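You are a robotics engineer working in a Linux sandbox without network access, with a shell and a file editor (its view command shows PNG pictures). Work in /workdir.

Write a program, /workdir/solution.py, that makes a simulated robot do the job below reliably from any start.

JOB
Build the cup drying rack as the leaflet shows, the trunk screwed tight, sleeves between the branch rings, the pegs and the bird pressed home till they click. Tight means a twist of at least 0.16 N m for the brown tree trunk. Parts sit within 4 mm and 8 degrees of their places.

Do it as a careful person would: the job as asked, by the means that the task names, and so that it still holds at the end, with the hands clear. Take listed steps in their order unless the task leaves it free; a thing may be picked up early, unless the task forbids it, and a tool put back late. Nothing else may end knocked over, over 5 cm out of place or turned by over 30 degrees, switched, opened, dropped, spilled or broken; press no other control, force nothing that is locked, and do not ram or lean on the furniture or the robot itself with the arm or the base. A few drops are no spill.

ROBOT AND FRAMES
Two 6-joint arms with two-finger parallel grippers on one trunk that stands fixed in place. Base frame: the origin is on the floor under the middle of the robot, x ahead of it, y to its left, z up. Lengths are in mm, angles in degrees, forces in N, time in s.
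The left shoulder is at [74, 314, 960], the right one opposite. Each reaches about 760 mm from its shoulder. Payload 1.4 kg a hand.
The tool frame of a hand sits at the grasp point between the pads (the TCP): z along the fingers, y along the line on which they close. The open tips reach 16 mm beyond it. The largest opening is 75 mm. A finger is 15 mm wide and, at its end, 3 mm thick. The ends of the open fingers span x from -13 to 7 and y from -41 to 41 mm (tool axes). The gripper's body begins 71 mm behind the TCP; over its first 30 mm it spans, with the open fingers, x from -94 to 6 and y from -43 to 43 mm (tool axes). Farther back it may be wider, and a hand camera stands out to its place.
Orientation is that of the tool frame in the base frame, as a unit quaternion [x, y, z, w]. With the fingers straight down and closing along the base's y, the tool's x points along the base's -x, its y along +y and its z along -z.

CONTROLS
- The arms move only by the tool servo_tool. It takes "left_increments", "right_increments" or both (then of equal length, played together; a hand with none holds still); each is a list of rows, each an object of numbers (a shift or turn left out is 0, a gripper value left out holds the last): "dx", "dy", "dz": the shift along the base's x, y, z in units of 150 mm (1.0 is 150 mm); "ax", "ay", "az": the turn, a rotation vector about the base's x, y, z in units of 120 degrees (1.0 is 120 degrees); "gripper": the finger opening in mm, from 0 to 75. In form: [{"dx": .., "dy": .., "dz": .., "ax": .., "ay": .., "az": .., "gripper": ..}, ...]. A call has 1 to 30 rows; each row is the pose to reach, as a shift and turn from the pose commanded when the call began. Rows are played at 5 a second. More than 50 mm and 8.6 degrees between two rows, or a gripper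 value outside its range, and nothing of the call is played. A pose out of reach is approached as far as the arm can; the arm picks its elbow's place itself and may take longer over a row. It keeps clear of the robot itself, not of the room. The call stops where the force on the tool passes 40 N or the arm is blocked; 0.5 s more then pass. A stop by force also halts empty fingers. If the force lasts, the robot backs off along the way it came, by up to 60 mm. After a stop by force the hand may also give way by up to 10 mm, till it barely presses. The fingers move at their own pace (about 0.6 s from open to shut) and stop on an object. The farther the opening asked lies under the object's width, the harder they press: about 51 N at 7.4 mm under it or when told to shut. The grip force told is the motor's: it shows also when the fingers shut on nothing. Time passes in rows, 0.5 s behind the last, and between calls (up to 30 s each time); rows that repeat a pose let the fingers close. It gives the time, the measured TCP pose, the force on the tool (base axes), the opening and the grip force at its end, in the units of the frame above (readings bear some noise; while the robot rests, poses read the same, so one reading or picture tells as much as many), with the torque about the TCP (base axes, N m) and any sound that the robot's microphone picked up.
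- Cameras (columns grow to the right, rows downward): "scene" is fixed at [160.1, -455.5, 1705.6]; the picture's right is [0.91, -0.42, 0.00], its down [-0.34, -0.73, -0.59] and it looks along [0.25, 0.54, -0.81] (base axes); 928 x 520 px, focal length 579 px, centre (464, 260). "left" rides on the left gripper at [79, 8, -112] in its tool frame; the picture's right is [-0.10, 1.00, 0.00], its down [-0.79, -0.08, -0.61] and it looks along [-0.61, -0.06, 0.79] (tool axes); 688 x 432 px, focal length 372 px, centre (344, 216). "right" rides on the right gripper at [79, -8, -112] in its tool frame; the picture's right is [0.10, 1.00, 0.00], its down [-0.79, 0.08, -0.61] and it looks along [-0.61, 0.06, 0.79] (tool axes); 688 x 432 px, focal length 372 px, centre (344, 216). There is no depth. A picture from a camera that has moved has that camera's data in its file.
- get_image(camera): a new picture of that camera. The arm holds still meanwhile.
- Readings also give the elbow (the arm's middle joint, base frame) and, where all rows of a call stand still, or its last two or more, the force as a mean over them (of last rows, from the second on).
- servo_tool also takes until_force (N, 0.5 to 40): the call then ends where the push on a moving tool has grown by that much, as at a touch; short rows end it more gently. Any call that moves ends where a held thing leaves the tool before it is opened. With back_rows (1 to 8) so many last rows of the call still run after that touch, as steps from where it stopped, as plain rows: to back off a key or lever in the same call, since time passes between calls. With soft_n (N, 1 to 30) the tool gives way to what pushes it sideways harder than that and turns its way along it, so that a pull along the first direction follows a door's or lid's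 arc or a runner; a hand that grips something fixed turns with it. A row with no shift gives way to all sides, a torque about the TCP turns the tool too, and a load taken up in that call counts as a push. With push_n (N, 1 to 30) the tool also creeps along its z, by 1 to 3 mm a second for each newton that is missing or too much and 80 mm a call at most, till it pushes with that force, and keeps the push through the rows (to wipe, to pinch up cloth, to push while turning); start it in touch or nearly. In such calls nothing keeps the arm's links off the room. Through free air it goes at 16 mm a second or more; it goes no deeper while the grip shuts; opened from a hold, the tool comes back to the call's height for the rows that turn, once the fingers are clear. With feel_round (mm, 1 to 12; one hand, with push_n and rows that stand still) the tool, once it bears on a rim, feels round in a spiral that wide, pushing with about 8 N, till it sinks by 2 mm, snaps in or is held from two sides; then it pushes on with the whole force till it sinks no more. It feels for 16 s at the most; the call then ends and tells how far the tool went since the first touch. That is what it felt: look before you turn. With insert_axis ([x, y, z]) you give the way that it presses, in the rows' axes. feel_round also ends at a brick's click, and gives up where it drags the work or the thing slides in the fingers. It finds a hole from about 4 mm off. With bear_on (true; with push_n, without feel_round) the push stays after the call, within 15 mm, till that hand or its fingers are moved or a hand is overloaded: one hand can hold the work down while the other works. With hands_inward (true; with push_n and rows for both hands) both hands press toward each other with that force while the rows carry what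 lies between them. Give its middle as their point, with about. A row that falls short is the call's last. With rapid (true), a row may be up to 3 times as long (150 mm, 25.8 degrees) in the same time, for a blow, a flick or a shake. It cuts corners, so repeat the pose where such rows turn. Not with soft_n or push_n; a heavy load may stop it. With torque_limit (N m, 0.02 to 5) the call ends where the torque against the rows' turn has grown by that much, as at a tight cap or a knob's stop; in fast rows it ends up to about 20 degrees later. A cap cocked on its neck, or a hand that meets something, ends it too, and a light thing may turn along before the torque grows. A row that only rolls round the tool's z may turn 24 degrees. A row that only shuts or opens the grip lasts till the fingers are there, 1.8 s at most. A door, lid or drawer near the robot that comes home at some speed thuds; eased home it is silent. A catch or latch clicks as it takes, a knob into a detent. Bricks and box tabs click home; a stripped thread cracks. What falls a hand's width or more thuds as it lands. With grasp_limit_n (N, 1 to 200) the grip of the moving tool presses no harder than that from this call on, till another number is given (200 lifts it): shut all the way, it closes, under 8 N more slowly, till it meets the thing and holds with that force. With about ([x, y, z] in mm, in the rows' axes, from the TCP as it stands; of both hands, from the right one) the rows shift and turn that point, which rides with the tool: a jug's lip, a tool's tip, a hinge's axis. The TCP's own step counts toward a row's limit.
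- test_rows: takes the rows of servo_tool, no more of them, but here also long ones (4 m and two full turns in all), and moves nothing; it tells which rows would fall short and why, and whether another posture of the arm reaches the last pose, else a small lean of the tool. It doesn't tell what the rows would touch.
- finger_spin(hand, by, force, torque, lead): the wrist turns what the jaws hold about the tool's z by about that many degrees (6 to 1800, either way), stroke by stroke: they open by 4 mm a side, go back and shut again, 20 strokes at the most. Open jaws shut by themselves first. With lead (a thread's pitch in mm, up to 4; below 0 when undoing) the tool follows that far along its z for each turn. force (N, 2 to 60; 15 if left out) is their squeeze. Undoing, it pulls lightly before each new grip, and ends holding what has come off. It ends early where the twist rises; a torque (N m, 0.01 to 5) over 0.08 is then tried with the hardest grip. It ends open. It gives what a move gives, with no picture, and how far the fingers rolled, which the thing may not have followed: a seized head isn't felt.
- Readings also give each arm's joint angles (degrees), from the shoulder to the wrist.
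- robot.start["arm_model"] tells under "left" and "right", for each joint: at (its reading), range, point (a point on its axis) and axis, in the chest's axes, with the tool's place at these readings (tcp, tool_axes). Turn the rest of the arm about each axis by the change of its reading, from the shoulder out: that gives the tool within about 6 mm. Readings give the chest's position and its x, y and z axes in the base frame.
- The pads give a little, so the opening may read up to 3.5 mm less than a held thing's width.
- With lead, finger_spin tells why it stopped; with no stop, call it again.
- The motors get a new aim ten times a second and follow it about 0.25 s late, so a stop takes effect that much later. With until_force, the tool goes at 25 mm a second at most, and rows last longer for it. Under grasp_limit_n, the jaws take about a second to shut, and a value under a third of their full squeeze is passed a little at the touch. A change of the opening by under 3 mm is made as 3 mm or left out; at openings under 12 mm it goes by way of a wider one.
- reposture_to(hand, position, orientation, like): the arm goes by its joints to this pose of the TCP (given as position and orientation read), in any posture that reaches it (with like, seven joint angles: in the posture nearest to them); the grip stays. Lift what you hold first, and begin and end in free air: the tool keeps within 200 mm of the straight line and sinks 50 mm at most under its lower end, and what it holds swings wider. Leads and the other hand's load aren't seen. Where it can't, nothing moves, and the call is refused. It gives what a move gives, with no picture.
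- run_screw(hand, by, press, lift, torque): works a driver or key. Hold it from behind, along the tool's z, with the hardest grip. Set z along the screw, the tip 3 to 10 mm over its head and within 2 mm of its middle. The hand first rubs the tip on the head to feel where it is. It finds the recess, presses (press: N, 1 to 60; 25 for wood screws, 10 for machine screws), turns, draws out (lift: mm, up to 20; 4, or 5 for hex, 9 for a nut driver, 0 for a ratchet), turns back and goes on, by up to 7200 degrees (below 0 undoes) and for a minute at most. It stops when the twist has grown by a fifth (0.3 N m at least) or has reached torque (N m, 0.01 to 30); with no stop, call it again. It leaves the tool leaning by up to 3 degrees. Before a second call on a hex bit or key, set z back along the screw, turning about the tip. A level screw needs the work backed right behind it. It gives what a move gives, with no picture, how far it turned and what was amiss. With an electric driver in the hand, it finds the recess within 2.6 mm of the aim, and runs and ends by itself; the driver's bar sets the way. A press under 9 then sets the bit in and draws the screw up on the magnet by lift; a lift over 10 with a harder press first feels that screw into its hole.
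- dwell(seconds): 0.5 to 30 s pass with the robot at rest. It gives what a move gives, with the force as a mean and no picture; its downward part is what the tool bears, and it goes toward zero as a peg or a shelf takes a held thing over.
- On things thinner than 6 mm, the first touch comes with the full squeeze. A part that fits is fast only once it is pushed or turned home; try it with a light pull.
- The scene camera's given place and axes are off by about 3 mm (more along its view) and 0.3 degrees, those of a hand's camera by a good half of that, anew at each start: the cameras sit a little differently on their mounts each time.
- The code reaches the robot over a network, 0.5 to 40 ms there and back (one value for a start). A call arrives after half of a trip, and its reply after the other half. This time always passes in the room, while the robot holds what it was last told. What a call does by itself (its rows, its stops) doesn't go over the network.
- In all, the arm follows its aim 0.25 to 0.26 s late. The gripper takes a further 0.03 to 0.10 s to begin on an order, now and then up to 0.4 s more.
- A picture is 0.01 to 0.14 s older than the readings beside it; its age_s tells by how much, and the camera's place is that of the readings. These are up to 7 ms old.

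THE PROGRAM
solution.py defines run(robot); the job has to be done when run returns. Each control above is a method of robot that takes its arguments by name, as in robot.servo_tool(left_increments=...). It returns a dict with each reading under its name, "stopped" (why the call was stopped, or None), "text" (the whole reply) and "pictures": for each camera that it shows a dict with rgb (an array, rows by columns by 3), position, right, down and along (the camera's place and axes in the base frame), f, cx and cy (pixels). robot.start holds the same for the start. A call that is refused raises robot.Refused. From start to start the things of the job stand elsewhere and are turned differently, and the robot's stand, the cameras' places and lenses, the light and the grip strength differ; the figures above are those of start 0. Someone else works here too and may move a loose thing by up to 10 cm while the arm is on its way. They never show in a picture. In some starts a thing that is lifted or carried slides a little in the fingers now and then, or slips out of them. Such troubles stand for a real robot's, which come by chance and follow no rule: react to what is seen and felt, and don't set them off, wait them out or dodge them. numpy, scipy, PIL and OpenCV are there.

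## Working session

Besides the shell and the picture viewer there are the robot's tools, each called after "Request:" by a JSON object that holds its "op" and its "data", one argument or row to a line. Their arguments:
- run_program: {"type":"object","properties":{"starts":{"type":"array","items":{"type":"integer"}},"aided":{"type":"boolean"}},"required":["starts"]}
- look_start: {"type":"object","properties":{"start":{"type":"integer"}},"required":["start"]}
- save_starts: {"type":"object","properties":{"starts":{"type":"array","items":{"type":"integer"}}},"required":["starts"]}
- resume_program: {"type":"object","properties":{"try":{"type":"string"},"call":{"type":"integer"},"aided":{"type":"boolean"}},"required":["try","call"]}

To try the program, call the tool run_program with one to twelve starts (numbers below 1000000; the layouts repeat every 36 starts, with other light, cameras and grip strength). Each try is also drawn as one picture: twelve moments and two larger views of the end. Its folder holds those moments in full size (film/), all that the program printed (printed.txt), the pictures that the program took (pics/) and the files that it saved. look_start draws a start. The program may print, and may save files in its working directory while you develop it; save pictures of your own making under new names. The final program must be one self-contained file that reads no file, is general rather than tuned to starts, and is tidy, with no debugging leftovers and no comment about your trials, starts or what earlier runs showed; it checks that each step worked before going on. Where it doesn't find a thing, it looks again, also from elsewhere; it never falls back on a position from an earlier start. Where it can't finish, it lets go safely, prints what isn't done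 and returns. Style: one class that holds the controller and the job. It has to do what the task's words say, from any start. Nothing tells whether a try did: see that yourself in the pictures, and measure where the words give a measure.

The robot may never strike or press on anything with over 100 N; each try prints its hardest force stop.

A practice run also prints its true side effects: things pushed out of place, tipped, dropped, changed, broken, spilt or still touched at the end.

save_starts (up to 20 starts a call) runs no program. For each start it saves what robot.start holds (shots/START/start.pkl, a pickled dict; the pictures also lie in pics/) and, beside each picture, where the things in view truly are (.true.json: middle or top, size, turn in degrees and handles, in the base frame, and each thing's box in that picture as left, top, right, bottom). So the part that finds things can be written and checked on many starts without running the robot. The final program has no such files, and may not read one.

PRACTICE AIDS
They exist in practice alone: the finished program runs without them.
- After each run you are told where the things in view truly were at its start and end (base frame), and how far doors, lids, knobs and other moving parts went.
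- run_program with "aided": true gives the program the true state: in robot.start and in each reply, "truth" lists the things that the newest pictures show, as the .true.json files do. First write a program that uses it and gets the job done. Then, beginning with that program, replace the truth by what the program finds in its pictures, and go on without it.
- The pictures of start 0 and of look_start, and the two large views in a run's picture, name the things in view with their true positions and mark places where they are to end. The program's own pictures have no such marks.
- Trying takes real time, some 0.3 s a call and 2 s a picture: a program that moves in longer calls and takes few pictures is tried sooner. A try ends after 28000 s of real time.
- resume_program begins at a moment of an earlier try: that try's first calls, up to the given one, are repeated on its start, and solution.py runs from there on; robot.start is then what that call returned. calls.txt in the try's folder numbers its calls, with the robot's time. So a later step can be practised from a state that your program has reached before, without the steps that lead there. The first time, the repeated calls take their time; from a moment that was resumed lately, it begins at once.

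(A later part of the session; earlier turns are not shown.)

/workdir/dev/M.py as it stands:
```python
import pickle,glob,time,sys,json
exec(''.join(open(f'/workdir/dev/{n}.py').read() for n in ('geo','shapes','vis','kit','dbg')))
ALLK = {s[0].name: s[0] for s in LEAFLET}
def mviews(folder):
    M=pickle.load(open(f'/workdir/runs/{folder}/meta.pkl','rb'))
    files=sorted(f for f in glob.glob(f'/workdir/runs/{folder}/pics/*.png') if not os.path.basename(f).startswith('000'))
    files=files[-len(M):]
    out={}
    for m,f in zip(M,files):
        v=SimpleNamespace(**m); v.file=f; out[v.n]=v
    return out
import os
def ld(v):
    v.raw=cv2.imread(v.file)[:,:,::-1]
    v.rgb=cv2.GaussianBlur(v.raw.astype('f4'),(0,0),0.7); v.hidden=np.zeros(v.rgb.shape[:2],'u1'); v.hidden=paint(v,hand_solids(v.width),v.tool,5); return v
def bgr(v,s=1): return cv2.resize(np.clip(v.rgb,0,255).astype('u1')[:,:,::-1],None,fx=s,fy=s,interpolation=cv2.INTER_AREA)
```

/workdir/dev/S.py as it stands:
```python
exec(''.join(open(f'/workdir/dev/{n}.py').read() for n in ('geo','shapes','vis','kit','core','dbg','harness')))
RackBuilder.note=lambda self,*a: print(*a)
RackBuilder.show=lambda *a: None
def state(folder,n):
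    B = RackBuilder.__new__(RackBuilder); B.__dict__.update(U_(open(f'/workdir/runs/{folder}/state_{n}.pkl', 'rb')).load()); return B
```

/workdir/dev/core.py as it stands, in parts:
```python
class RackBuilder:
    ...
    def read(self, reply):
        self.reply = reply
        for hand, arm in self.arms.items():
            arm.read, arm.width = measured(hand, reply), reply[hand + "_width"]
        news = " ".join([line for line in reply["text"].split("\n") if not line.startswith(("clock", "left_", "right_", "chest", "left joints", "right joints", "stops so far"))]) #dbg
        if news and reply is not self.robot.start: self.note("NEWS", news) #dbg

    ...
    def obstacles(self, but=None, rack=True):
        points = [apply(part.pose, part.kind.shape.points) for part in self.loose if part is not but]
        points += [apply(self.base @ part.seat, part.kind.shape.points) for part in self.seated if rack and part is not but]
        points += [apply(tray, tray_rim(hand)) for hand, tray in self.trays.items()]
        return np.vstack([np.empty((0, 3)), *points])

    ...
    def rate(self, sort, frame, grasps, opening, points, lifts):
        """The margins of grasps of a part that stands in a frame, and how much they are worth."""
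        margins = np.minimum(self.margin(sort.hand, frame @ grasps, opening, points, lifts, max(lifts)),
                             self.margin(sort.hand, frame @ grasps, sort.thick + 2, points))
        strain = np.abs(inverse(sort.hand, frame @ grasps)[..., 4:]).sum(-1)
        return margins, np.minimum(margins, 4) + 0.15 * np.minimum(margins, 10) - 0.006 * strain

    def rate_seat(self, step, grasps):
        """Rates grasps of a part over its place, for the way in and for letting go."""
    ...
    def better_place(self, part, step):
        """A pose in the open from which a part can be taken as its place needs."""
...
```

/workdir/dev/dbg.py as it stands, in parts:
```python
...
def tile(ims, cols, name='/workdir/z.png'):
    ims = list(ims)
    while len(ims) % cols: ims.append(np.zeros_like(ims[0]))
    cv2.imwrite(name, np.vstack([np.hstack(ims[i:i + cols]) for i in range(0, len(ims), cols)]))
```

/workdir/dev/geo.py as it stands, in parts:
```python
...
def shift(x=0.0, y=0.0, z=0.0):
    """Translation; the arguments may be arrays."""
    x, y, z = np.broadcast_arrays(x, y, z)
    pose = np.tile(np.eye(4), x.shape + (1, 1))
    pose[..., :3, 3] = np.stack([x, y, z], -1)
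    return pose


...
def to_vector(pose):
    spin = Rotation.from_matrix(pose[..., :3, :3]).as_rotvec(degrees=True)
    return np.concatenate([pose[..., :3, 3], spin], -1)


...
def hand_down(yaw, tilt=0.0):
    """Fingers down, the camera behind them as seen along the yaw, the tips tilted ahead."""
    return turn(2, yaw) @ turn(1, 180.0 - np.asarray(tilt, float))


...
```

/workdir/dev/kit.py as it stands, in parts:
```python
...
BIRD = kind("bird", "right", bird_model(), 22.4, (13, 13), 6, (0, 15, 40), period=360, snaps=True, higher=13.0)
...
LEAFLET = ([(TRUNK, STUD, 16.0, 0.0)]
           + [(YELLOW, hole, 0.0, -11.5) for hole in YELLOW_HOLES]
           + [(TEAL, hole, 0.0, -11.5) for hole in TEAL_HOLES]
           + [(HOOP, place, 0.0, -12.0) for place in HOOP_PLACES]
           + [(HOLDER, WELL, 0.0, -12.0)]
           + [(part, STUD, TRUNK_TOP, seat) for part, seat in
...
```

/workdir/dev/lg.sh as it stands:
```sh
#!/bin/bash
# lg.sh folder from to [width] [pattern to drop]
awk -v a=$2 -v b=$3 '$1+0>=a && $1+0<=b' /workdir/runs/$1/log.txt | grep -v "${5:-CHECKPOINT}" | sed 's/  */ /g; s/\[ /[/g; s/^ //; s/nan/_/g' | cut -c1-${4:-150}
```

View /workdir/runs/039_start38/film.png

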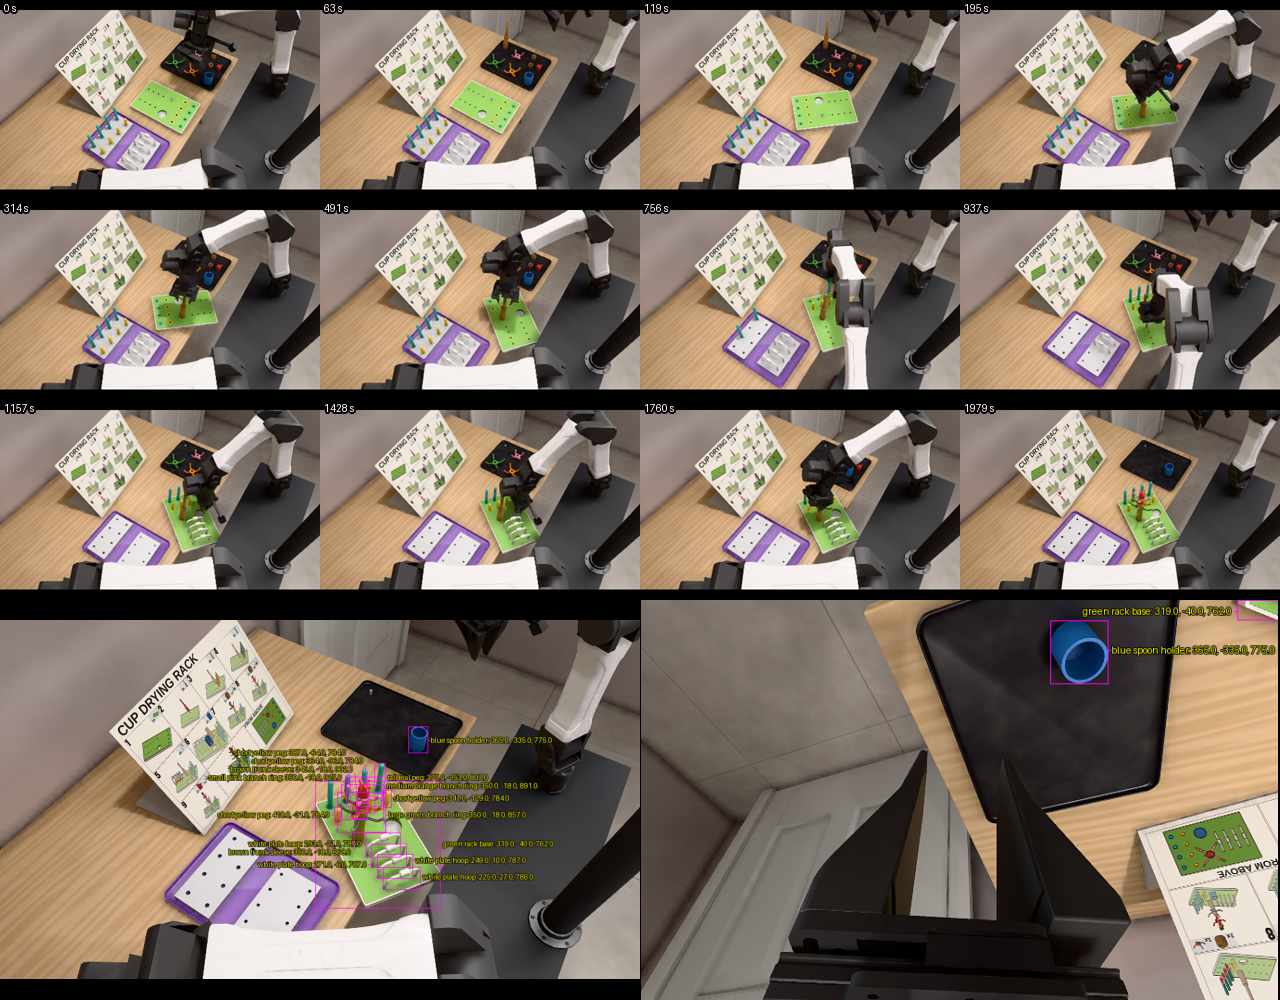

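```bash
cd /workdir; dev/lg.sh 039_start38 85 230 110 | grep "stroke\|screw\|base off\|TROU"; for s in 40 52 43 45 48 49 62 64; do echo $s $(grep -h stroke runs/039_start$s/log.txt | tail -5 | sed 's/  */ /g; s/\[ /[/g' | awk '{printf "%s/%s/%s/%s ", $6,$8,$10,$NF}'); done
```

```text
92 screw 25.0 104.0 21 14.899420599649295
98 stroke 0.86 [13.6 35.4 5.4] twist -0.02 w 10.5 base 1.00/109 by [0.8 -1.2 -0.1 0. -0. 0.2]
101 stroke 0.88 [13.7 35.5 4.9] twist 0.02 w 10.5 base 1.00/111 by [-0.3 0.6 -0. 0.1 -0. -0. ]
104 stroke 0.87 [13.6 35.5 4.7] twist 0.00 w 10.5 base 1.00/111 by [0.1 -0.1 -0.1 0. 0. -0. ]
107 stroke 0.89 [13.5 35.5 4.3] twist -0.01 w 10.5 base 1.00/120 by [0.1 0.1 -0.1 0. 0. 0.1]
110 stroke 0.85 [13.4 35.4 4. ] twist 0.03 w 10.5 base 1.00/116 by [-0.1 0.2 -0.1 0. 0. -0. ]
113 stroke 0.86 [13.4 35.4 3.7] twist 0.01 w 10.5 base 1.00/117 by [0.2 -0. -0.1 0. 0. -0. ]
116 stroke 0.91 [13.4 35.3 3.4] twist 0.00 w 10.5 base 1.00/118 by [0.4 0.1 0. 0. -0. 0.1]
119 stroke 0.90 [13.4 35.4 3.1] twist -0.01 w 10.5 base 1.00/117 by [-0.3 -0. 0. 0. -0. -0.1]
122 stroke 0.85 [13.3 35.3 2.7] twist 0.02 w 10.5 base 1.00/116 by [0.4 0.4 -0. 0. -0. -0.1]
125 stroke 0.88 [13.4 35.4 2.3] twist 0.00 w 10.5 base 1.00/118 by [-0. 0.1 -0.1 0. -0. -0. ]
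128 stroke 0.88 [13.4 35.3 1.9] twist -0.01 w 10.5 base 1.00/124 by [-0.2 -0.1 -0.1 0. 0. -0.1]
131 stroke 0.88 [13.3 35.2 1.6] twist 0.28 w 10.5 base 1.00/124 by [0.2 0. -0.1 0. -0. -0. ]
134 stroke 0.84 [13.3 35.2 1.2] twist 0.14 w 10.4 base 1.00/122 by [-0.7 2.3 -0.1 0. -0. -1.3]
137 stroke 0.88 [13.4 35.5 1. ] twist 0.16 w 10.5 base 1.00/115 by [-1.1 0.7 0. 0. -0. -1.8]
138 TROUBLE the right arm stopped short (out of reach)
143 base off [10.92 -1.49 0. ] 4.23031269810275
143 screw 25.0 104.0 21 15.285975142675364
149 stroke 0.83 [12.7 32.1 4.2] twist 0.31 w 10.5 base 1.00/104 by [3.1 0.3 0.4 0.3 -0.1 -0. ]
152 stroke 0.86 [13.3 34.4 2. ] twist 0.19 w 10.2 base 1.00/109 by [1.1 5.5 -0. 0. 0. -1.1]
155 stroke 0.89 [13.5 35. 1.3] twist 0.29 w 10.7 base 1.00/104 by [-0. 0.6 0.2 0. -0. -0.4]
156 TROUBLE the right arm stopped short (out of reach)
161 base off [18.4 -6.4 0. ] 8.851837961964605
161 screw 25.0 110.0 21 14.181136193562065
167 stroke 0.84 [13.5 31.6 4.3] twist 0.30 w 10.5 base 1.00/98 by [2.6 0.2 0.5 0.1 -0.1 0. ]
170 stroke 0.92 [17. 33.6 1.9] twist 0.23 w 10.5 base 0.03/3 by [0. -0. -0. -0. 0. -0.]
173 stroke 0.89 [14.3 36.3 1.3] twist 0.29 w 10.5 base 0.05/5 by [-0. -0. -0. -0. 0. -0.]
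40 2.5]/0.03/10.5/0.1] 2./twist/w/0.4] 1.7]/0.14/10.1/-0.1] 1.4]/0.26/10.5/-1.1] 1.2]/0.33/10.5/-1.2]
52 2.4]/0.03/10.6/] 2./twist/w/-0.1] 1.6]/0.01/10.6/] 1.2]/0.24/10.6/-0.2] 0.8]/0.32/10.8/-0.6]
43 1.8]/0.08/10.6/] 1.5]/0.05/10.4/0.1] 1.1]/0.07/10.6/-0.2] 0.7]/0.33/10.4/0.1] 0.3]/0.44/9.4/-3.4]
45 1.5]/0.02/10.6/-0.2] 1.1]/0.02/10.6/-0.1] 0.7]/-0.01/10.6/-0.1] 0.5]/0.29/10.6/-0.1] 0./twist/w/-1.4]
48 0.2]/0.43/9.2/-0.9] 4./twist/w/-0.] 3.1]/0.51/10.8/-6.4] 1.9]/0.53/10.8/0.] 1.2]/0.42/10.4/0.]
49 1.8]/0.06/10.4/3.2] 1.3]/0.07/10.4/1.5] 0.9]/0.08/10.4/-0.4] 0.6]/0.32/10.4/-0.2] 0.1]/0.24/9.9/-1.1]
62 1.8]/0.03/10.5/] 1.4]/0.26/10.5/-0.1] 1./twist/w/0.1] 0.7]/0.20/10.2/-0.5] 0.6]/0.21/9.8/-0.3]
64 2./twist/w/] 1.7]/0.00/10.6/-0.2] 1.3]/0.00/10.6/] 0.9]/0.36/10.6/] 0.6]/0.30/9.6/-1.6]
```

```bash
cd /workdir; dev/lg.sh 039_start52 655 690 170; dev/lg.sh 039_start45 1225 1262 170;  dev/lg.sh 039_start52 355 372 120
```

```text
655 take bird [451. -392. 749.] tilt 10 z 19 [-14. 42. 97. 32. 3. 15.]
657 seen 0.09/8 [0.7 -2.3 0.1 0. 0. -0.5]
658 NEWS heard: thud
660 tray 0.00 [264. 38. -7.]
662 tray 0.03 [258. -4. 1.]
664 tray 0.03 [255. -4. 2.]
666 tray 0.05 [240. -4. 9.]
668 tray 0.08 [264. -13. 1.]
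670 tray 0.14 [252. -58. 16.]
672 tray 0.14 [252. -58. 16.]
684 TROUBLE the bird was not where it had been
688 search base 1.00 73 [324.72 -78.2 765.94 -0.51 0.39 28.64]
1225 lifted held 0.35/86 w0.57 w0.61 w0.88 SLID by [-1.6 2.2 4.6 7.8 -0.8 9.7] sw -0.3
1225 enter margin 7.4 [54. 36. 69. 34. -12. -20.]
1227 at [17.1 36.3 194.7] lean 0.9 held 0.84/179 by [0.6 -0.6 -0.1 -0.2 -0.6 -0.1] sw -0.4 base 0.00/0 tru 1.00/34 gre 0.00/0 sle 0.00/0 ora 0.95/76 sle 0.56/45 by [-1.3 
1231 at [13.8 36.3 176.5] lean 0.8 held 0.84/184 by [0. -0.2 -0.1 -0.2 -0.1 0.2] sw -0.3 base 0.00/0 tru 1.00/21 gre 0.62/10 sle 0.00/0 ora 0.92/191 sle 0.68/79 by [-0.3 
1231 lined up in 0 [0.5 0.1 -0.2] from 0.5 []
1232 dropped [14.1 36.3 169.3]
1235 at [13.9 36.4 155.7] lean 3.0 held 0.72/157 by [-0.2 0.3 0. 0.4 0.4 -0.1] sw -0.5 base 0.00/0 tru 0.00/0 gre 0.57/83 sle 1.00/16 ora 0.95/240 sle 0.76/62 by [-1.5 -0
1235 IN pink ring attempt 0 bias [-0.1 -0.4 -16.3]
1237 lowered to [15.3 36.2 150.4] want 150.0 [5.8, 6.4, 1.4]
1241 CHECK pink ring 0.80/242 [-0.3 0.3 0.4] lean 0.2 yaw 0.2 click False base 0.00/0 tru 0.00/0 gre 0.00/0 sle 0.00/0 ora 0.96/133 sle 0.91/20 by [2. 0.1 0.3 0. -0.1 -0.
1241 plan bird [294. -188. 749.] worth -2.7 margin -2.5
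1241 take bird [294. -188. 749.] tilt 15 z 32 [26. 14. 138. 22. 14. 67.]
1243 seen 0.91/94 [1.5 -3. -0.7 0.6 -0.3 -1.9]
1246 grip 30.2 off [0.3 -1.3 -0. 0.4 0. -0.1] moved [-0.1 -0.4 0.1]
1248 TROUBLE the fingers missed the bird
1252 search base 1.00 110 [390.86 128.47 765.38 -0.23 0.04 50.87]
1252 plan bird [291. -188. 748.] worth -4.2 margin -3.8
1252 take bird [291. -188. 748.] tilt 15 z 32 [27. 14. 139. 22. 15. 70.]
1254 seen 0.94/93 [-2.8 1. 0.2 0.3 0. 0.2]
1257 grip 30.5 off [0.3 -0.7 0.9 0.4 0. -0.1] moved [0.1 -0.6 0.3]
1259 TROUBLE the fingers missed the bird
355 at [112.2 59.6 -6.2] lean 0.9 held 0.95/95 by [0.8 0.1 -0. 0.2 -0.4 -0.1] sw 0.1 base 1.00/126 by [0.3 1.9 -1.8 0.3 
355 IN teal peg attempt 0 bias [-0.4 -0. -6.2]
356 NEWS heard: snap
356 pressed 18 [111.3 61.6 -12.5]
360 CHECK teal peg 0.88/123 [0.2 -0.2 1.9] lean 1.0 yaw -0.1 click True base 0.98/102 by [0.6 -3.8 1.7 -0.3 0.1 -0.1]
360 plan hoop [355. 253. 749.] worth 10.4 margin 8.7
360 take hoop [355. 253. 749.] tilt 5 z 64 [-8. 22. 118. 35. -1. -6.]
362 seen 0.64/148 [3.1 2. -1.5 0.7 -1. 0.3]
365 tray 0.28 [408. 194. -2.]
367 tray 0.37 [408. 194. -3.]
369 tray 0.42 [408. 194. -2.]
369 TROUBLE the hoop was not where it had been
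```

View /workdir/runs/039_start52/film.png

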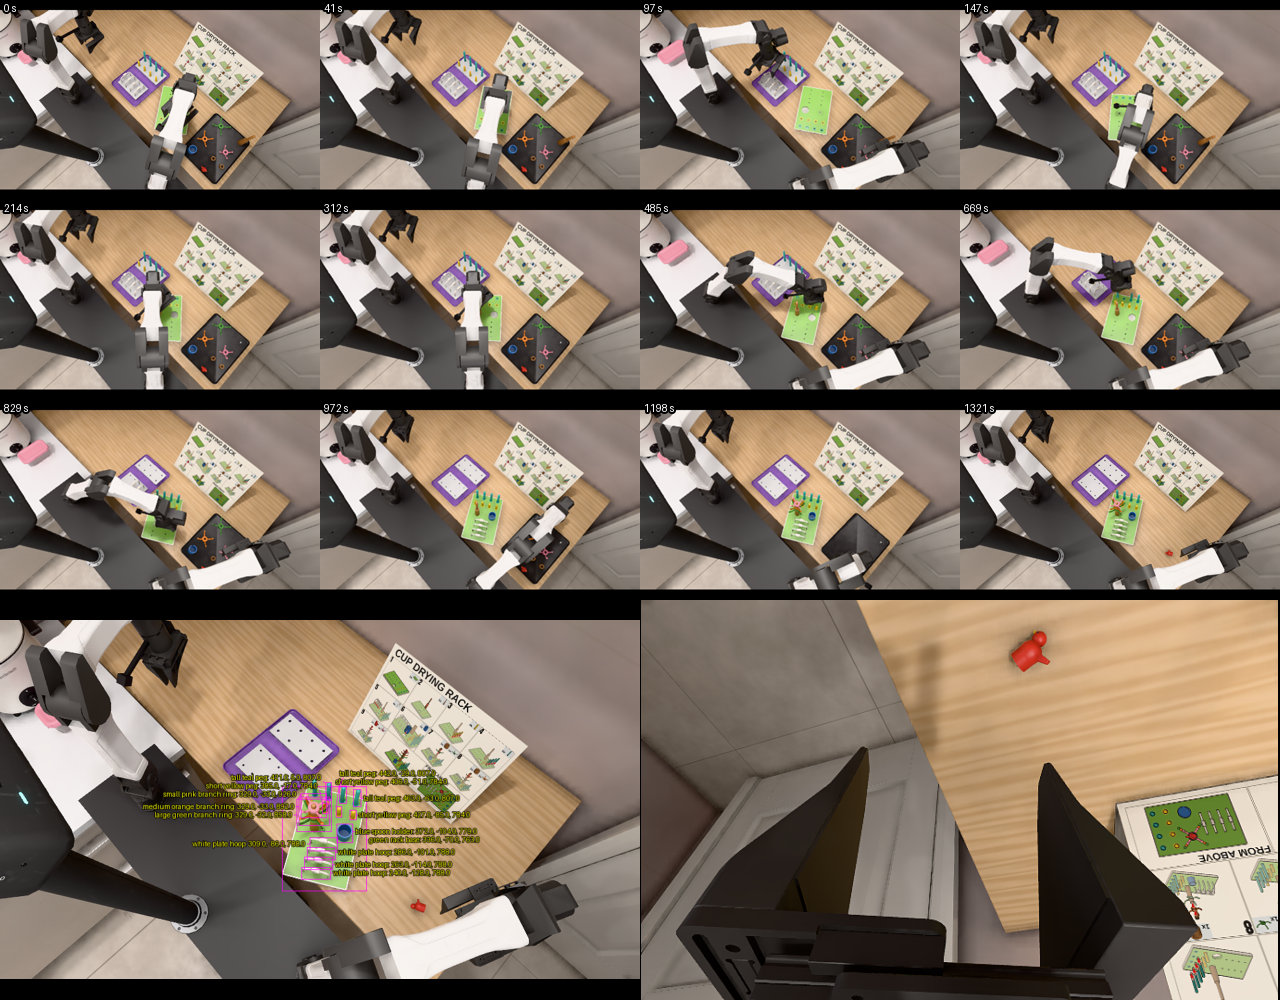

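```bash
cd /workdir; dev/lg.sh 039_start52 640 655 170;  dev/lg.sh 039_start52 20 30 100 | grep tray; cat > /tmp/a.py <<'E'
exec(open('/workdir/dev/M.py').read())
ims=[]
for F,ns in (('039_start52',range(641,652)),('039_start45',(1243,1254))):
    for n in ns:
        f=f'/workdir/runs/{F}/o{n:04d}.jpg'
        if os.path.exists(f): ims.append(cv2.imread(f)); print(F,n)
tile(ims[:4],2)
E
python3 /tmp/a.py
```

```text
640 CHECK pink ring 0.77/208 [-0.1 0.1 1.3] lean 0.3 yaw -0.2 click False base 1.00/24 tru 0.00/0 gre 0.27/23 sle 1.00/13 ora 0.94/176 sle 0.00/0 by [3.2 -0.9 0.5 0. -0.1
640 plan bird [266. -413. 749.] worth 4.6 margin 0.4
640 take bird [266. -413. 749.] tilt 10 z 19 [-26. 14. 143. 27. -9. -114.]
642 seen 0.98/98 [-0.9 2.6 0.8 -0.3 0.6 -2.7]
645 grip 23.8 off [-0.4 0.8 0.5 -0.6 -0.3 0. ] moved [-0.9 3.8 0.7]
648 lifted held 0.62/40 w0.72 w0.59 w0.88 SLID by [-0.3 -1.8 4.5 -0.9 0.8 9.8] sw 0.0
653 set down [451.4 -391.9 761.3] [448.9 -390.6 749. ]
655 take bird [451. -392. 749.] tilt 10 z 19 [-14. 42. 97. 32. 3. 15.]
24 tray 0.64 [399. -388. -3.]
26 tray 0.76 [399. -391. -3.]
28 tray 0.82 [402. -388. -3.]
30 tray 0.83 [399. -388. -3.]
039_start52 642
039_start52 648
039_start45 1243
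039_start45 1254
```

View /workdir/z.png

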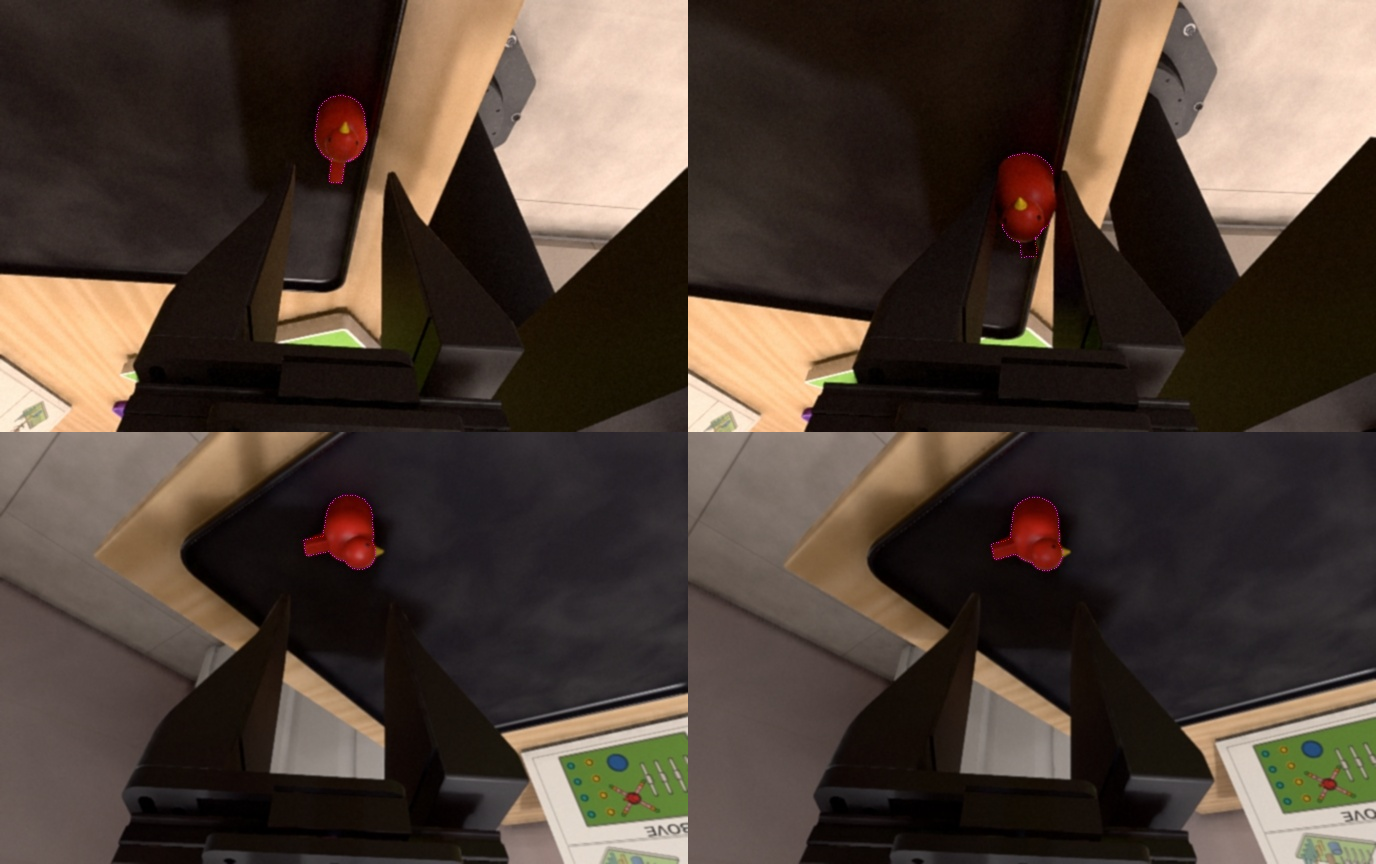

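```bash
cd /workdir; ls runs/039_start45/state_12*; cat > /tmp/a.py <<'E'
exec(open('/workdir/dev/S.py').read())
B=state('039_start45',1241); part=B.loose[0]; print(len(B.loose),to_vector(part.pose),[to_vector(t) for t in B.trays.values()],to_vector(B.base))
sort=BIRD; step=LEAFLET[19]; rest=B.better_place(part,step); print(to_vector(rest))
yaw=np.arange(0,360,15.)
for hi in (0,13):
  for tilt in (0,15,30):
    g=shift(z=13+hi)@hand_down(yaw,tilt)@shift(z=-6)
    print(hi,tilt,'here ',B.rate(sort,part.pose,g,38,B.obstacles(part),(0,20,45))[0].round().astype(int))
    print(hi,tilt,'there',B.rate(sort,rest,g,38,B.obstacles(part),(0,30))[0].round().astype(int))
    if not hi: print(hi,tilt,'seat ',B.rate_seat(step,g)[0].round().astype(int))
E
python3 /tmp/a.py
```

```text
runs/039_start45/state_1217.pkl
runs/039_start45/state_1241.pkl
runs/039_start45/state_1248.pkl
runs/039_start45/state_1259.pkl
runs/039_start45/state_1270.pkl
runs/039_start45/state_1283.pkl
runs/039_start45/state_1295.pkl
1 [ 293.96 -188.06  748.89   -0.     -0.   -121.78] [array([ 402., -163.,    0.,    0.,    0.,   -2.]), array([399., 401.,   0.,   0.,   0.,  -1.])] [395.86 128.46 765.71   0.43  -0.3   50.66]
[ 413.74 -113.38  749.      0.      0.     22.91]
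0 0 here  [ -9  -3   4  10  12  14  18  19  19  19  18  14  12  11  12   9   8   8   2  -5 -12 -19 -24 -16]
0 0 there [ 14  14  14  15  15  16  16  10   4  -3  -9 -16 -23 -20 -14  -7  -1   6  12  16  16  15  15  14]
0 0 seat  [-27 -26 -26 -25 -23 -21 -19 -17 -15 -13 -12 -16 -23 -20 -14 -12 -14 -16 -18 -20 -22 -24 -25 -26]
0 15 here  [-12  -6   0   6  11  13   1  -9 -12  -6   7  13  11  11  12  10  10   4  -2  -8 -14 -20 -24 -18]
0 15 there [ 24  24  23  22  21  19  13   7   1  -5 -11 -17 -23 -21 -15  -9  -3   3   9  15  20  21  23  24]
0 15 seat  [-15 -15 -15 -15 -16 -17 -18 -19 -20 -21 -22 -22 -23 -22 -22 -22 -21 -20 -19 -18 -17 -16 -15 -15]
0 30 here  [-15 -10  -5   1   8   4 -18 -22 -22 -22 -13   7   8  10  11  11   5  -1  -7 -12 -17 -21 -24 -20]
0 30 there [ 21  21  22  23  24  17  10   4  -3  -8 -14 -19 -23 -22 -17 -12  -7  -1  -1  13  20  24  22  21]
0 30 seat  [ -3  -3  -4  -6  -9 -13 -18 -22 -26 -29 -32 -33 -34 -34 -33 -31 -28 -25 -20 -16 -12  -8  -5  -4]
13 0 here  [ -9  -3   4  10  14  16  18  19  19  19  19  16  14  13  14  13  13   8   2  -5 -12 -19 -24 -16]
13 0 there [ 13  13  14  14  14  15  16  10   4  -3  -9 -16 -23 -20 -14  -7  -1   6  12  16  15  14  14  13]
13 15 here  [-12  -6   0   6  12  15   3  -6  -8  -4   8  13  14  14  14  13  10   4  -2  -8 -14 -20 -24 -18]
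13 15 there [ 23  23  22  21  20  18  13   7   1  -5 -11 -17 -23 -21 -15  -9  -3   3   9  15  19  20  22  23]
13 30 here  [-15 -10  -5   1   8   4 -18 -22 -22 -22 -13   8   9  10  12  12   5  -1  -7 -12 -17 -21 -24 -20]
13 30 there [ 21  21  22  23  24  17  10   4  -3  -8 -14 -19 -23 -22 -17 -12  -7  -1   6  13  20  25  23  21]
```

```bash
cd /workdir; dev/lg.sh 039_start45 520 600 175 "lined\|CHECKP"
```

```text
521 at [-111.5 -0.1 -10.6] lean 1.3 held 0.91/85 by [0.1 -0.8 -0.8 -0.1 0.1 0.5] sw 0.1 base 1.00/52 by [0.4 0.4 -0.2 -0. -0. -0.2]
521 IN hoop attempt 0 bias [-0.2 -0.5 -10.6]
526 CHECK hoop 0.96/225 [0.3 0. 0.5] lean 0.5 yaw 0.2 click False base 1.00/79 by [0.1 -0.7 0.5 -0.1 -0. 0.2]
526 plan holder [306. -83. 748.] worth 11.8 margin 12.6
526 take holder [306. -83. 748.] tilt 25 z 43 [42. 16. 135. 4. 1. 2.]
529 seen 0.98/193 [-0.3 4.8 0. 0.6 -0.7 0. ]
532 grip 38.8 off [-0. 0.2 0.7 -0.3 -0.1 0.1] moved [-0. 0.1 0.2]
535 lifted held 0.85/128 by [-0.1 -0.8 0.2 0.1 0.9 0.2] sw 0.4
535 enter margin 10.2 [48. 59. 57. 39. 4. 6.]
537 at [15.4 -49.5 31.1] lean 0.4 held 0.78/118 by [-0.5 0.2 0.2 0.2 0.3 -1.7] sw -0.0 base 0.98/58 by [0.6 2.2 0.4 -0.1 -0.2 -0.8]
541 at [18.6 -48.8 3.8] lean 13.4 held 0.83/92 by [-0.1 0.2 -0.1 0.2 -0.1 0.8] sw 0.2 base 0.97/33 by [-0.6 -0.4 0.3 -0.2 -0. -0.2]
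544 dropped [15.4 -47.6 -3.7]
548 at [15.1 -47.2 -13.9] lean 0.1 held 0.82/54 by [0.6 0.7 -0.1 0.1 -0.2 0.4] sw -0.2 base 0.93/28 by [-0. 0. 0. -0. 0. -0.]
548 MISS holder 0
553 at [19.4 -49.5 7.8] lean 13.4 held 0.76/83 by [-0.4 -0.8 0.1 -0.2 0. -0.2] sw 0.2 base 1.00/35 by [-0.5 0.1 0.3 -0.1 -0.1 -0. ]
555 dropped [15.5 -48.4 -2.9]
559 at [15.4 -47.9 -12.8] lean 0.3 held 0.82/54 by [0.5 0.7 -0.1 0.2 -0.1 0.2] sw -0.2 base 0.96/22 by [-0. 0. 0. 0. 0. 0.]
559 MISS holder 1
564 at [20.3 -51. 12.2] lean 14.0 held 0.75/85 by [0. -0.9 0.1 -0.5 -0.3 0.2] sw 0.1 base 0.97/33 by [-0.6 0.9 0.1 -0. 0. -0. ]
566 dropped [15.7 -47.9 -0.6]
570 at [16. -48.4 -6.6] lean 0.6 held 0.79/57 by [0. 0.9 -0.1 0.4 0.2 -0.2] sw -0.2 base 1.00/26 by [-0. -0. 0. 0. 0. -0.]
570 MISS holder 2
575 at [21.8 -50.5 12. ] lean 14.5 held 0.77/88 by [-0.1 -0.9 0.1 -0.4 -0.2 0.1] sw 0.2 base 0.97/35 by [-0.5 -0.1 0.4 -0.1 -0.1 0. ]
578 dropped [15.9 -47.6 -0.8]
582 at [15.4 -46. -2.3] lean 0.7 held 0.78/62 by [0.1 0.9 -0.1 0.4 0.2 -0.1] sw -0.2 base 0.97/37 by [-0.6 -1.7 -1.2 -0.1 -0.1 0.2]
584 at [15.6 -46.2 -2.5] lean 0.6 held 0.80/63 by [0. 0. -0. 0. 0. -0.] sw -0.2 base 0.94/34 by [-0.2 0.5 -0.5 0.1 0.1 0. ]
584 MISS holder 3
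589 at [19.9 -49.4 12.7] lean 14.4 held 0.77/86 by [1.8 1. -2.4 -0.4 -0.2 0.1] sw 0.2 base 0.97/33 by [0.2 -0.1 -0.3 -0. 0. -0. ]
595 dropped [14.5 -47.1 -0.7]
599 at [13.3 -48.2 -9.1] lean 0.8 held 0.81/54 by [2.2 2.8 -2.6 0.4 0.1 -0.1] sw -0.2 base 1.00/24 by [0. -0. 0. 0. -0. -0.]
599 MISS holder 4
```

```bash
cd /workdir; dev/lg.sh 039_start48 122 134 120; dev/lg.sh 039_start48 180 240 175 "lined\|CHECKP" | grep -v "MISS" | tail -18; echo;  dev/lg.sh 039_start49 395 450 175 "lined\|CHECKP\|MISS" | tail -17
```

```text
123 stroke 0.88 [12.9 35.5 1. ] twist 0.03 w 10.4 base 1.00/48 by [0.1 0.1 -0. 0. 0. 0. ]
126 stroke 0.89 [12.7 35.6 0.7] twist 0.26 w 10.4 base 1.00/48 by [0.4 0.1 0. 0. -0. -0. ]
129 stroke 0.90 [12.9 35.6 0.2] twist 0.43 w 9.2 base 1.00/52 by [-0.3 1.7 -0. 0. -0. -0.9]
131 TROUBLE the trunk is not on its stud
184 at [76.8 -59.6 10.2] lean 1.1 held 0.97/67 by [0.9 0.1 -0.7 0.1 -0.4 0. ] sw 0.3 base 1.00/203 by [-0.1 0.2 -0. 0.1 0.1 -0.1]
193 dropped [68.8 -60. -2.4]
196 at [66.4 -59.9 -7.2] lean 1.9 held 0.91/50 by [-0.8 -0.1 0.6 -0.1 0.4 -0. ] sw 0.3 base 0.65/125 by [0. 0. 0. -0. -0. 0.]
201 at [76.4 -60.7 10.4] lean 1.1 held 0.97/67 by [0.8 0.1 -0.6 0. -0.4 -0. ] sw 0.3 base 1.00/201 by [-0.6 0.5 0. -0. 0. 0.1]
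206 dropped [68.8 -60.2 -3.4]
209 at [66.6 -60.3 -7.7] lean 1.9 held 0.92/49 by [-0.7 -0.1 0.6 -0.1 0.3 0. ] sw 0.3 base 0.62/121 by [-0. 0. 0. 0. 0. -0.]
214 at [78.2 -59.9 10.8] lean 1.7 held 0.99/68 by [0.8 0.1 -0.7 0.1 -0.3 0. ] sw 0.2 base 1.00/200 by [-0.3 0.7 0.1 0. -0. -0. ]
223 at [73.6 -59.3 9.8] lean 0.7 held 0.97/67 by [-0.1 -0. 0. 0. 0.1 -0. ] sw 0.3 base 1.00/198 by [-0.3 -0.3 -0.2 -0. 0. 0. ]
227 dropped [69. -61.1 -3.1]
230 at [66.7 -60.7 -7.3] lean 1.6 held 0.94/50 by [-0.6 -0.1 0.6 -0.1 0.2 0. ] sw 0.3 base 0.56/111 by [-0. -0. 0. -0. 0. -0.]
235 at [72.6 -58.6 7.2] lean 0.8 held 0.99/67 by [0.7 0.2 -0.5 0.3 -0.3 -0. ] sw 0.3 base 1.00/197 by [0.1 -0.7 -0. -0. -0. -0.3]

396 at [111. 60.9 -3.4] lean 1.3 held 0.75/64 by [0. -0.4 0. -0.7 -0. 0.2] sw 0.5 base 0.81/88 by [-1.6 2.4 -1.8 0.1 0.1 -0. ]
398 at [111. 61.2 -3.1] lean 1.4 held 0.76/65 by [0.1 0.1 0.1 0. -0.1 -0. ] sw 0.5 base 0.78/83 by [-0.1 2.2 -1.8 0.3 -0. -0.1]
403 at [115.1 59.3 8.3] lean 0.8 held 0.71/67 w0.75 by [3.4 0.5 -3.1 0.5 0.1 -0.1] sw 0.3 base 1.00/90 by [-1.9 -0.9 -0.7 -0. -0.1 -0.1]
409 at [113.2 56.3 8.9] lean 1.0 held 0.75/72 by [3.5 0.2 -3. 0. 0.1 0. ] sw 0.2 base 0.97/85 by [0.3 0.5 -0.1 0. -0. -0. ]
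410 dropped [111.9 60.5 -0.1]
413 at [111.5 59.1 -0.2] lean 0.7 held 0.80/68 by [3.8 -0.3 -2.8 -0.6 -0.3 0.1] sw 0.3 base 0.89/93 by [0.3 2.2 -1.5 0.1 0. 0.3]
418 at [113.6 60. 7.3] lean 1.3 held 0.69/68 w0.76 by [3.2 1.1 -3.5 1.5 0.4 -0.4] sw 0.2 base 0.99/80 by [-0.4 0.1 0.1 0.1 0. -0.1]
421 at [112.8 55.6 8.7] lean 1.1 held 0.78/74 by [4.2 -0.4 -3. -0.8 -0.3 0.2] sw 0.2 base 0.97/83 by [0.1 0.1 -0.1 0. 0. 0.1]
426 dropped [112.3 60.3 -0.1]
429 at [111.5 59.4 0.1] lean 0.3 held 0.75/64 by [3.9 -0.3 -3.1 -0.6 -0.1 0.1] sw 0.3 base 0.99/104 by [1. 2.2 -1.8 0.3 -0. 0.1]
434 at [114.4 55.1 9.9] lean 1.5 held 0.73/68 by [3.7 0.7 -3. 0.9 0. -0.2] sw 0.3 base 0.95/84 by [0.2 0.2 0. 0. -0. -0.1]
438 dropped [112.3 60. -0.1]
441 at [111.5 59.3 -0.1] lean 0.5 held 0.77/66 by [3.7 -0.4 -3.2 -0.7 0. 0.2] sw 0.4 base 0.98/103 by [1. 2.4 -1.8 0.4 0. 0.2]
446 at [112.9 55.9 9.5] lean 1.4 held 0.77/72 by [3.6 0.5 -3.4 0.6 0.2 -0.1] sw 0.3 base 0.97/87 by [0.5 0.6 -0.1 0.1 0.1 0.1]
450 dropped [111.5 61.5 -0.3]
```

```bash
cd /workdir; dev/lg.sh 039_start49 375 396 175; cat > dev/cr.py <<'E'
# cr.py folder:n,n,... [x0 y0 w h scale cols]
import sys; A=sys.argv[1:]
exec(open('/workdir/dev/M.py').read())
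x0,y0,w,h,s,cols=[float(a) for a in A[1:]] if len(A)>1 else (0,0,688,432,1,2)
x0,y0,w,h,cols=map(int,(x0,y0,w,h,cols)); ims=[]
for spec in A[0].split('+'):
    F,ns=spec.split(':'); V=None
    for n in ns.split(','):
        if n.startswith('r'):
            V=V or mviews(F); im=cv2.imread(V[int(n[1:])].file)
        else: im=cv2.imread(f'/workdir/runs/{F}/o{int(n):04d}.jpg')
        ims.append(cv2.resize(im[y0:y0+h,x0:x0+w],None,fx=s,fy=s,interpolation=cv2.INTER_CUBIC))
tile(ims,cols)
E
python3 dev/cr.py 039_start49:396,r396,429,r429+039_start48:196,r196 250 0 220 240 2 3
```

```text
376 CHECK teal peg 0.85/146 [0. 0.9 -2.1] lean 1.0 yaw -0.4 click True base 0.85/73 by [0.7 -4.7 1.6 -0.3 0. -0.1]
376 plan teal peg [651. 329. 749.] worth 11.8 margin 13.9
376 take teal peg [651. 329. 749.] tilt 35 z 58 [3. 59. 60. 26. -1. -2.]
378 seen 0.90/160 [-3.6 -1.4 -0.5 0.1 -0.6 0. ]
381 grip 9.1 off [-2.9 1.2 -1.4 -0.1 -0.2 -0. ] moved [-0.4 -0.2 0.8]
384 lifted held 0.69/67 w0.68 by [-1.1 -2.7 -0.1 -1.2 0.2 0.3] sw 0.7
384 enter margin 10.8 [-20. 25. 117. 3. -1. 0.]
386 at [102. 94.3 29.8] lean 1.2 held 0.72/68 by [1.5 0.9 0.4 0.8 -0.4 -0.2] sw 0.2 base 0.96/131 by [-1. 1.6 1.3 -0.3 0. -0.1]
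390 at [112.1 54.8 9.6] lean 1.2 held 0.72/68 by [0.1 -0.1 0.1 -0.2 -0. 0. ] sw 0.3 base 0.98/92 by [1.3 0.6 -0.7 0.2 -0. 0.2]
392 lined up in 2 [0.1 0.4 -0. ] from 1.7 [[0.0, 0.0, _], [_, 0.1, _]]
393 dropped [110.9 61.7 -3.5]
396 at [111. 60.9 -3.4] lean 1.3 held 0.75/64 by [0. -0.4 0. -0.7 -0. 0.2] sw 0.5 base 0.81/88 by [-1.6 2.4 -1.8 0.1 0.1 -0. ]
```

View /workdir/z.png

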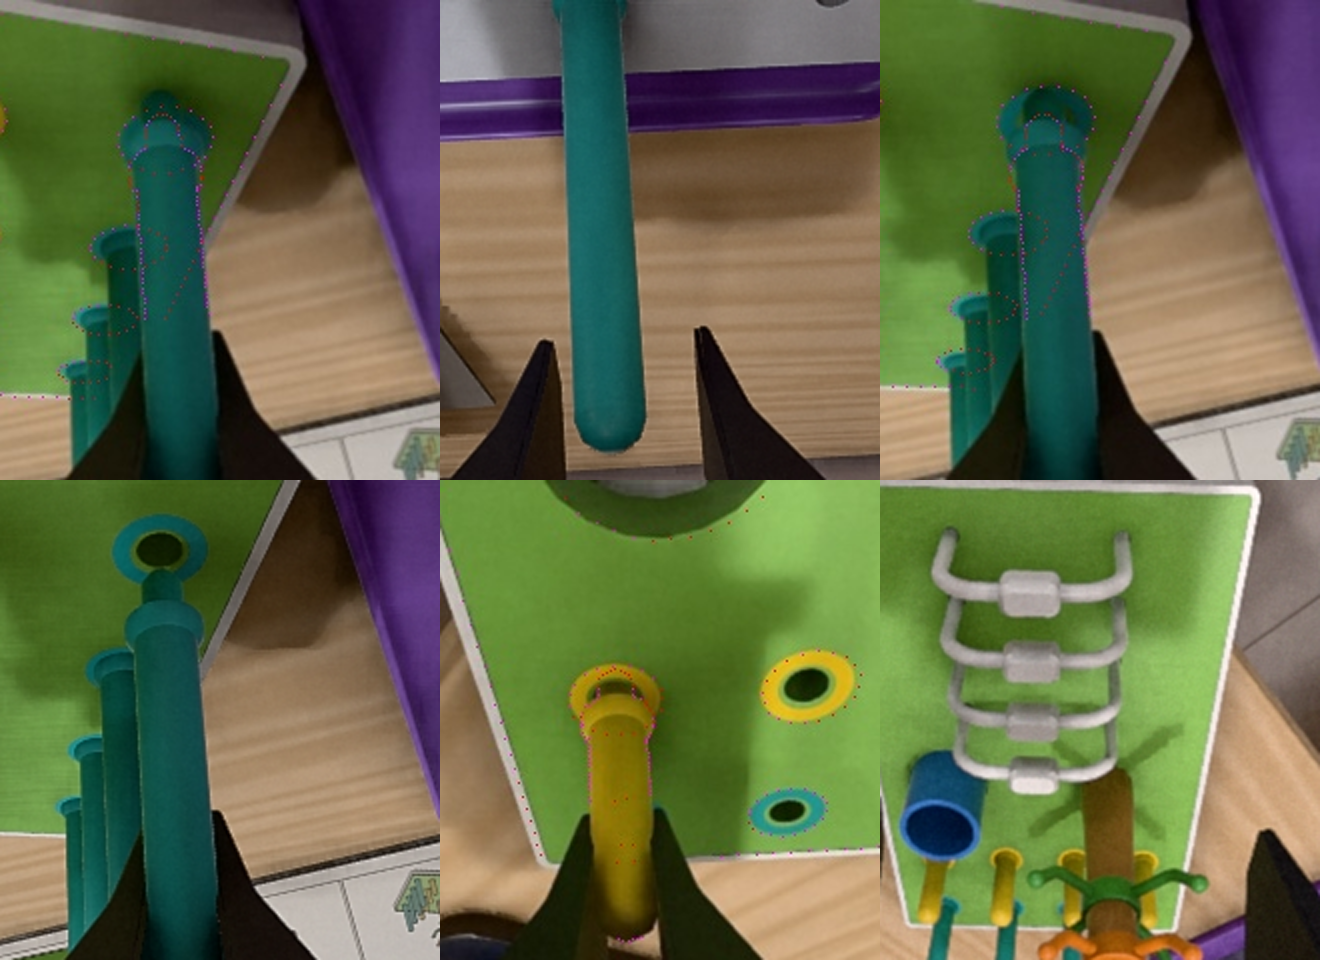

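```bash
cd /workdir; sed -i "s/if not os.path.basename(f).startswith('000'))/if not os.path.basename(f).startswith('000') and 'scene' not in f)/" dev/M.py; dev/lg.sh 039_start62 336 400 165 "lined\|CHECKP\|MISS"| head -24; dev/lg.sh 039_start64 470 521 165 "lined\|CHECKP" | tail -17; python3 dev/cr.py 039_start62:346,348+039_start64:506,r506 0 0 688 432 1 2
```

```text
338 CHECK teal peg 0.96/136 [0.1 0.3 -0.7] lean 1.0 yaw -0.1 click True base 0.98/121 by [0.9 -2.5 1.5 -0.3 0.1 -0.1]
338 plan hoop [294. 280. 749.] worth 10.6 margin 10.3
338 take hoop [294. 280. 749.] tilt 5 z 64 [-4. 10. 134. 31. -0. -3.]
340 seen 0.85/187 [1.6 0.3 -0. 0.5 -1.1 0.4]
343 grip 11.0 off [1. -0.3 -0.2 0.1 0.4 0.1] moved [-0.1 0.4 0.2]
346 lifted held 0.90/166 by [-1.5 -0.5 -1.9 -0. 1. -0.4] sw -0.5
346 enter margin 10.9 [-43. 47. 73. 56. -1. -5.]
346 route 3 gap 0 0
348 at [-3.2 -25.8 47.2] lean 7.7 held 0.12/21 w0.14 by [3.1 -0.1 1.8 -0.3 -1.4 0.8] sw -0.2 base 0.39/62 by [-0. 0. 0. 0. 0. -0.]
348 TROUBLE the base was not where it had been
350 route 3 gap 8 8
352 search base 0.98 183 [374.34 19.12 765.41 -0.03 0.1 57.29]
352 gap 10.5
352 base off [15.66 4.88 0. ] -10.004801646974926
352 enter margin 11.0 [-45. 46. 74. 56. -2. -13.]
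352 route 2 gap 10 13
354 at [-41.2 6. 24.9] lean 3.9 held 0.70/128 w0.63 by [-4.4 1.1 1.6 0.5 2. -3.1] sw -0.4 base 0.99/206 by [-1.8 -1. 1.6 -0.4 0.2 -0.1]
358 at [-26.9 1.4 7.9] lean 2.9 held 0.55/103 w0.62 by [4.2 -0.3 0.2 -0.5 -3.5 1.8] sw -0.5 base 0.93/179 by [-1.5 0.8 0.1 0.1 0.1 -0.3]
367 at [-32.3 0.9 7.9] lean 1.4 held 0.57/105 w0.56 by [-0.4 0.4 0.1 0.5 0.2 -0. ] sw -0.5 base 0.95/181 by [0.2 -0.6 0.1 -0. 0. 0.1]
376 at [-32.6 -0.3 7.5] lean 1.5 held 0.57/106 w0.54 by [-0.1 0.4 -0.3 -0.3 0.2 0.3] sw -0.5 base 0.94/181 by [0.3 -0.4 -0.1 -0.1 -0.1 -0. ]
384 dropped [-32.2 -1.8 6.5]
387 at [-32.3 -2.9 7.5] lean 1.8 held 0.57/107 w0.61 by [0. -0.7 -0.1 -0.2 0. 0.4] sw -0.3 base 0.97/200 by [1.1 0.5 -0.9 0.2 -0. 0. ]
392 at [-34.4 -10.6 5.9] lean 1.9 held 0.63/117 w0.59 by [-0.2 2.4 4.5 0.3 0.1 -0.5] sw -0.4 base 0.94/198 by [1.6 -0.7 -0. -0.1 -0. 0.1]
478 plan holder [368. -100. 748.] worth 11.8 margin 12.2
478 take holder [368. -100. 748.] tilt 25 z 43 [33. 23. 125. 7. -1. -1.]
481 seen 0.98/189 [1.9 6.9 -1.1 0.5 -0.6 -0. ]
484 grip 38.4 off [0.4 -0.7 0.6 -0.2 -0. 0.2] moved [-0. 0. 0.2]
487 lifted held 0.86/126 by [0.1 0.5 0.1 -0.5 -0. 0.1] sw 0.0
487 enter margin 11.7 [48. 60. 55. 40. 4. 10.]
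489 at [12. -47.6 31.1] lean 0.4 held 0.68/100 w0.67 by [-0.5 0.3 0.2 0.5 0.5 -0.2] sw -0.2 base 0.97/57 by [3.4 2.3 0.9 0.1 -0.2 -0.5]
493 at [21.6 -50.3 9.5] lean 14.3 held 0.70/71 w0.67 by [0.1 -0.1 -0.1 -0.1 -0.2 0.1] sw -0.1 base 1.00/31 by [0.4 -0.3 0.2 -0.1 -0.1 -0.2]
497 dropped [14.7 -48.1 -2.9]
501 at [13.2 -48.5 -12.8] lean 0.5 held 0.67/46 w0.64 by [-0.1 -0.4 0.1 -0.2 -0.1 0.1] sw 0.2 base 1.00/23 by [0. 0. -0. 0. -0. 0.]
501 MISS holder 0
506 at [18.7 -49. 7.5] lean 13.5 held 0.73/71 by [-0.3 0.6 -0.1 0.5 0.3 -0.1] sw -0.0 base 0.93/27 by [0. 0. -0. 0. -0. 0.]
506 TROUBLE the base was lost from sight
510 search base 0.78 47 [309.35 23.17 766.75 -0.05 0.28 -127.6 ]
516 search base 0.75 92 [395.59 129. 765.56 -0.17 -0.26 52.21]
518 search base 0.52 54 [310.99 20.78 765.75 -0.5 -0.33 -127.84]
520 TROUBLE the base was not found
```

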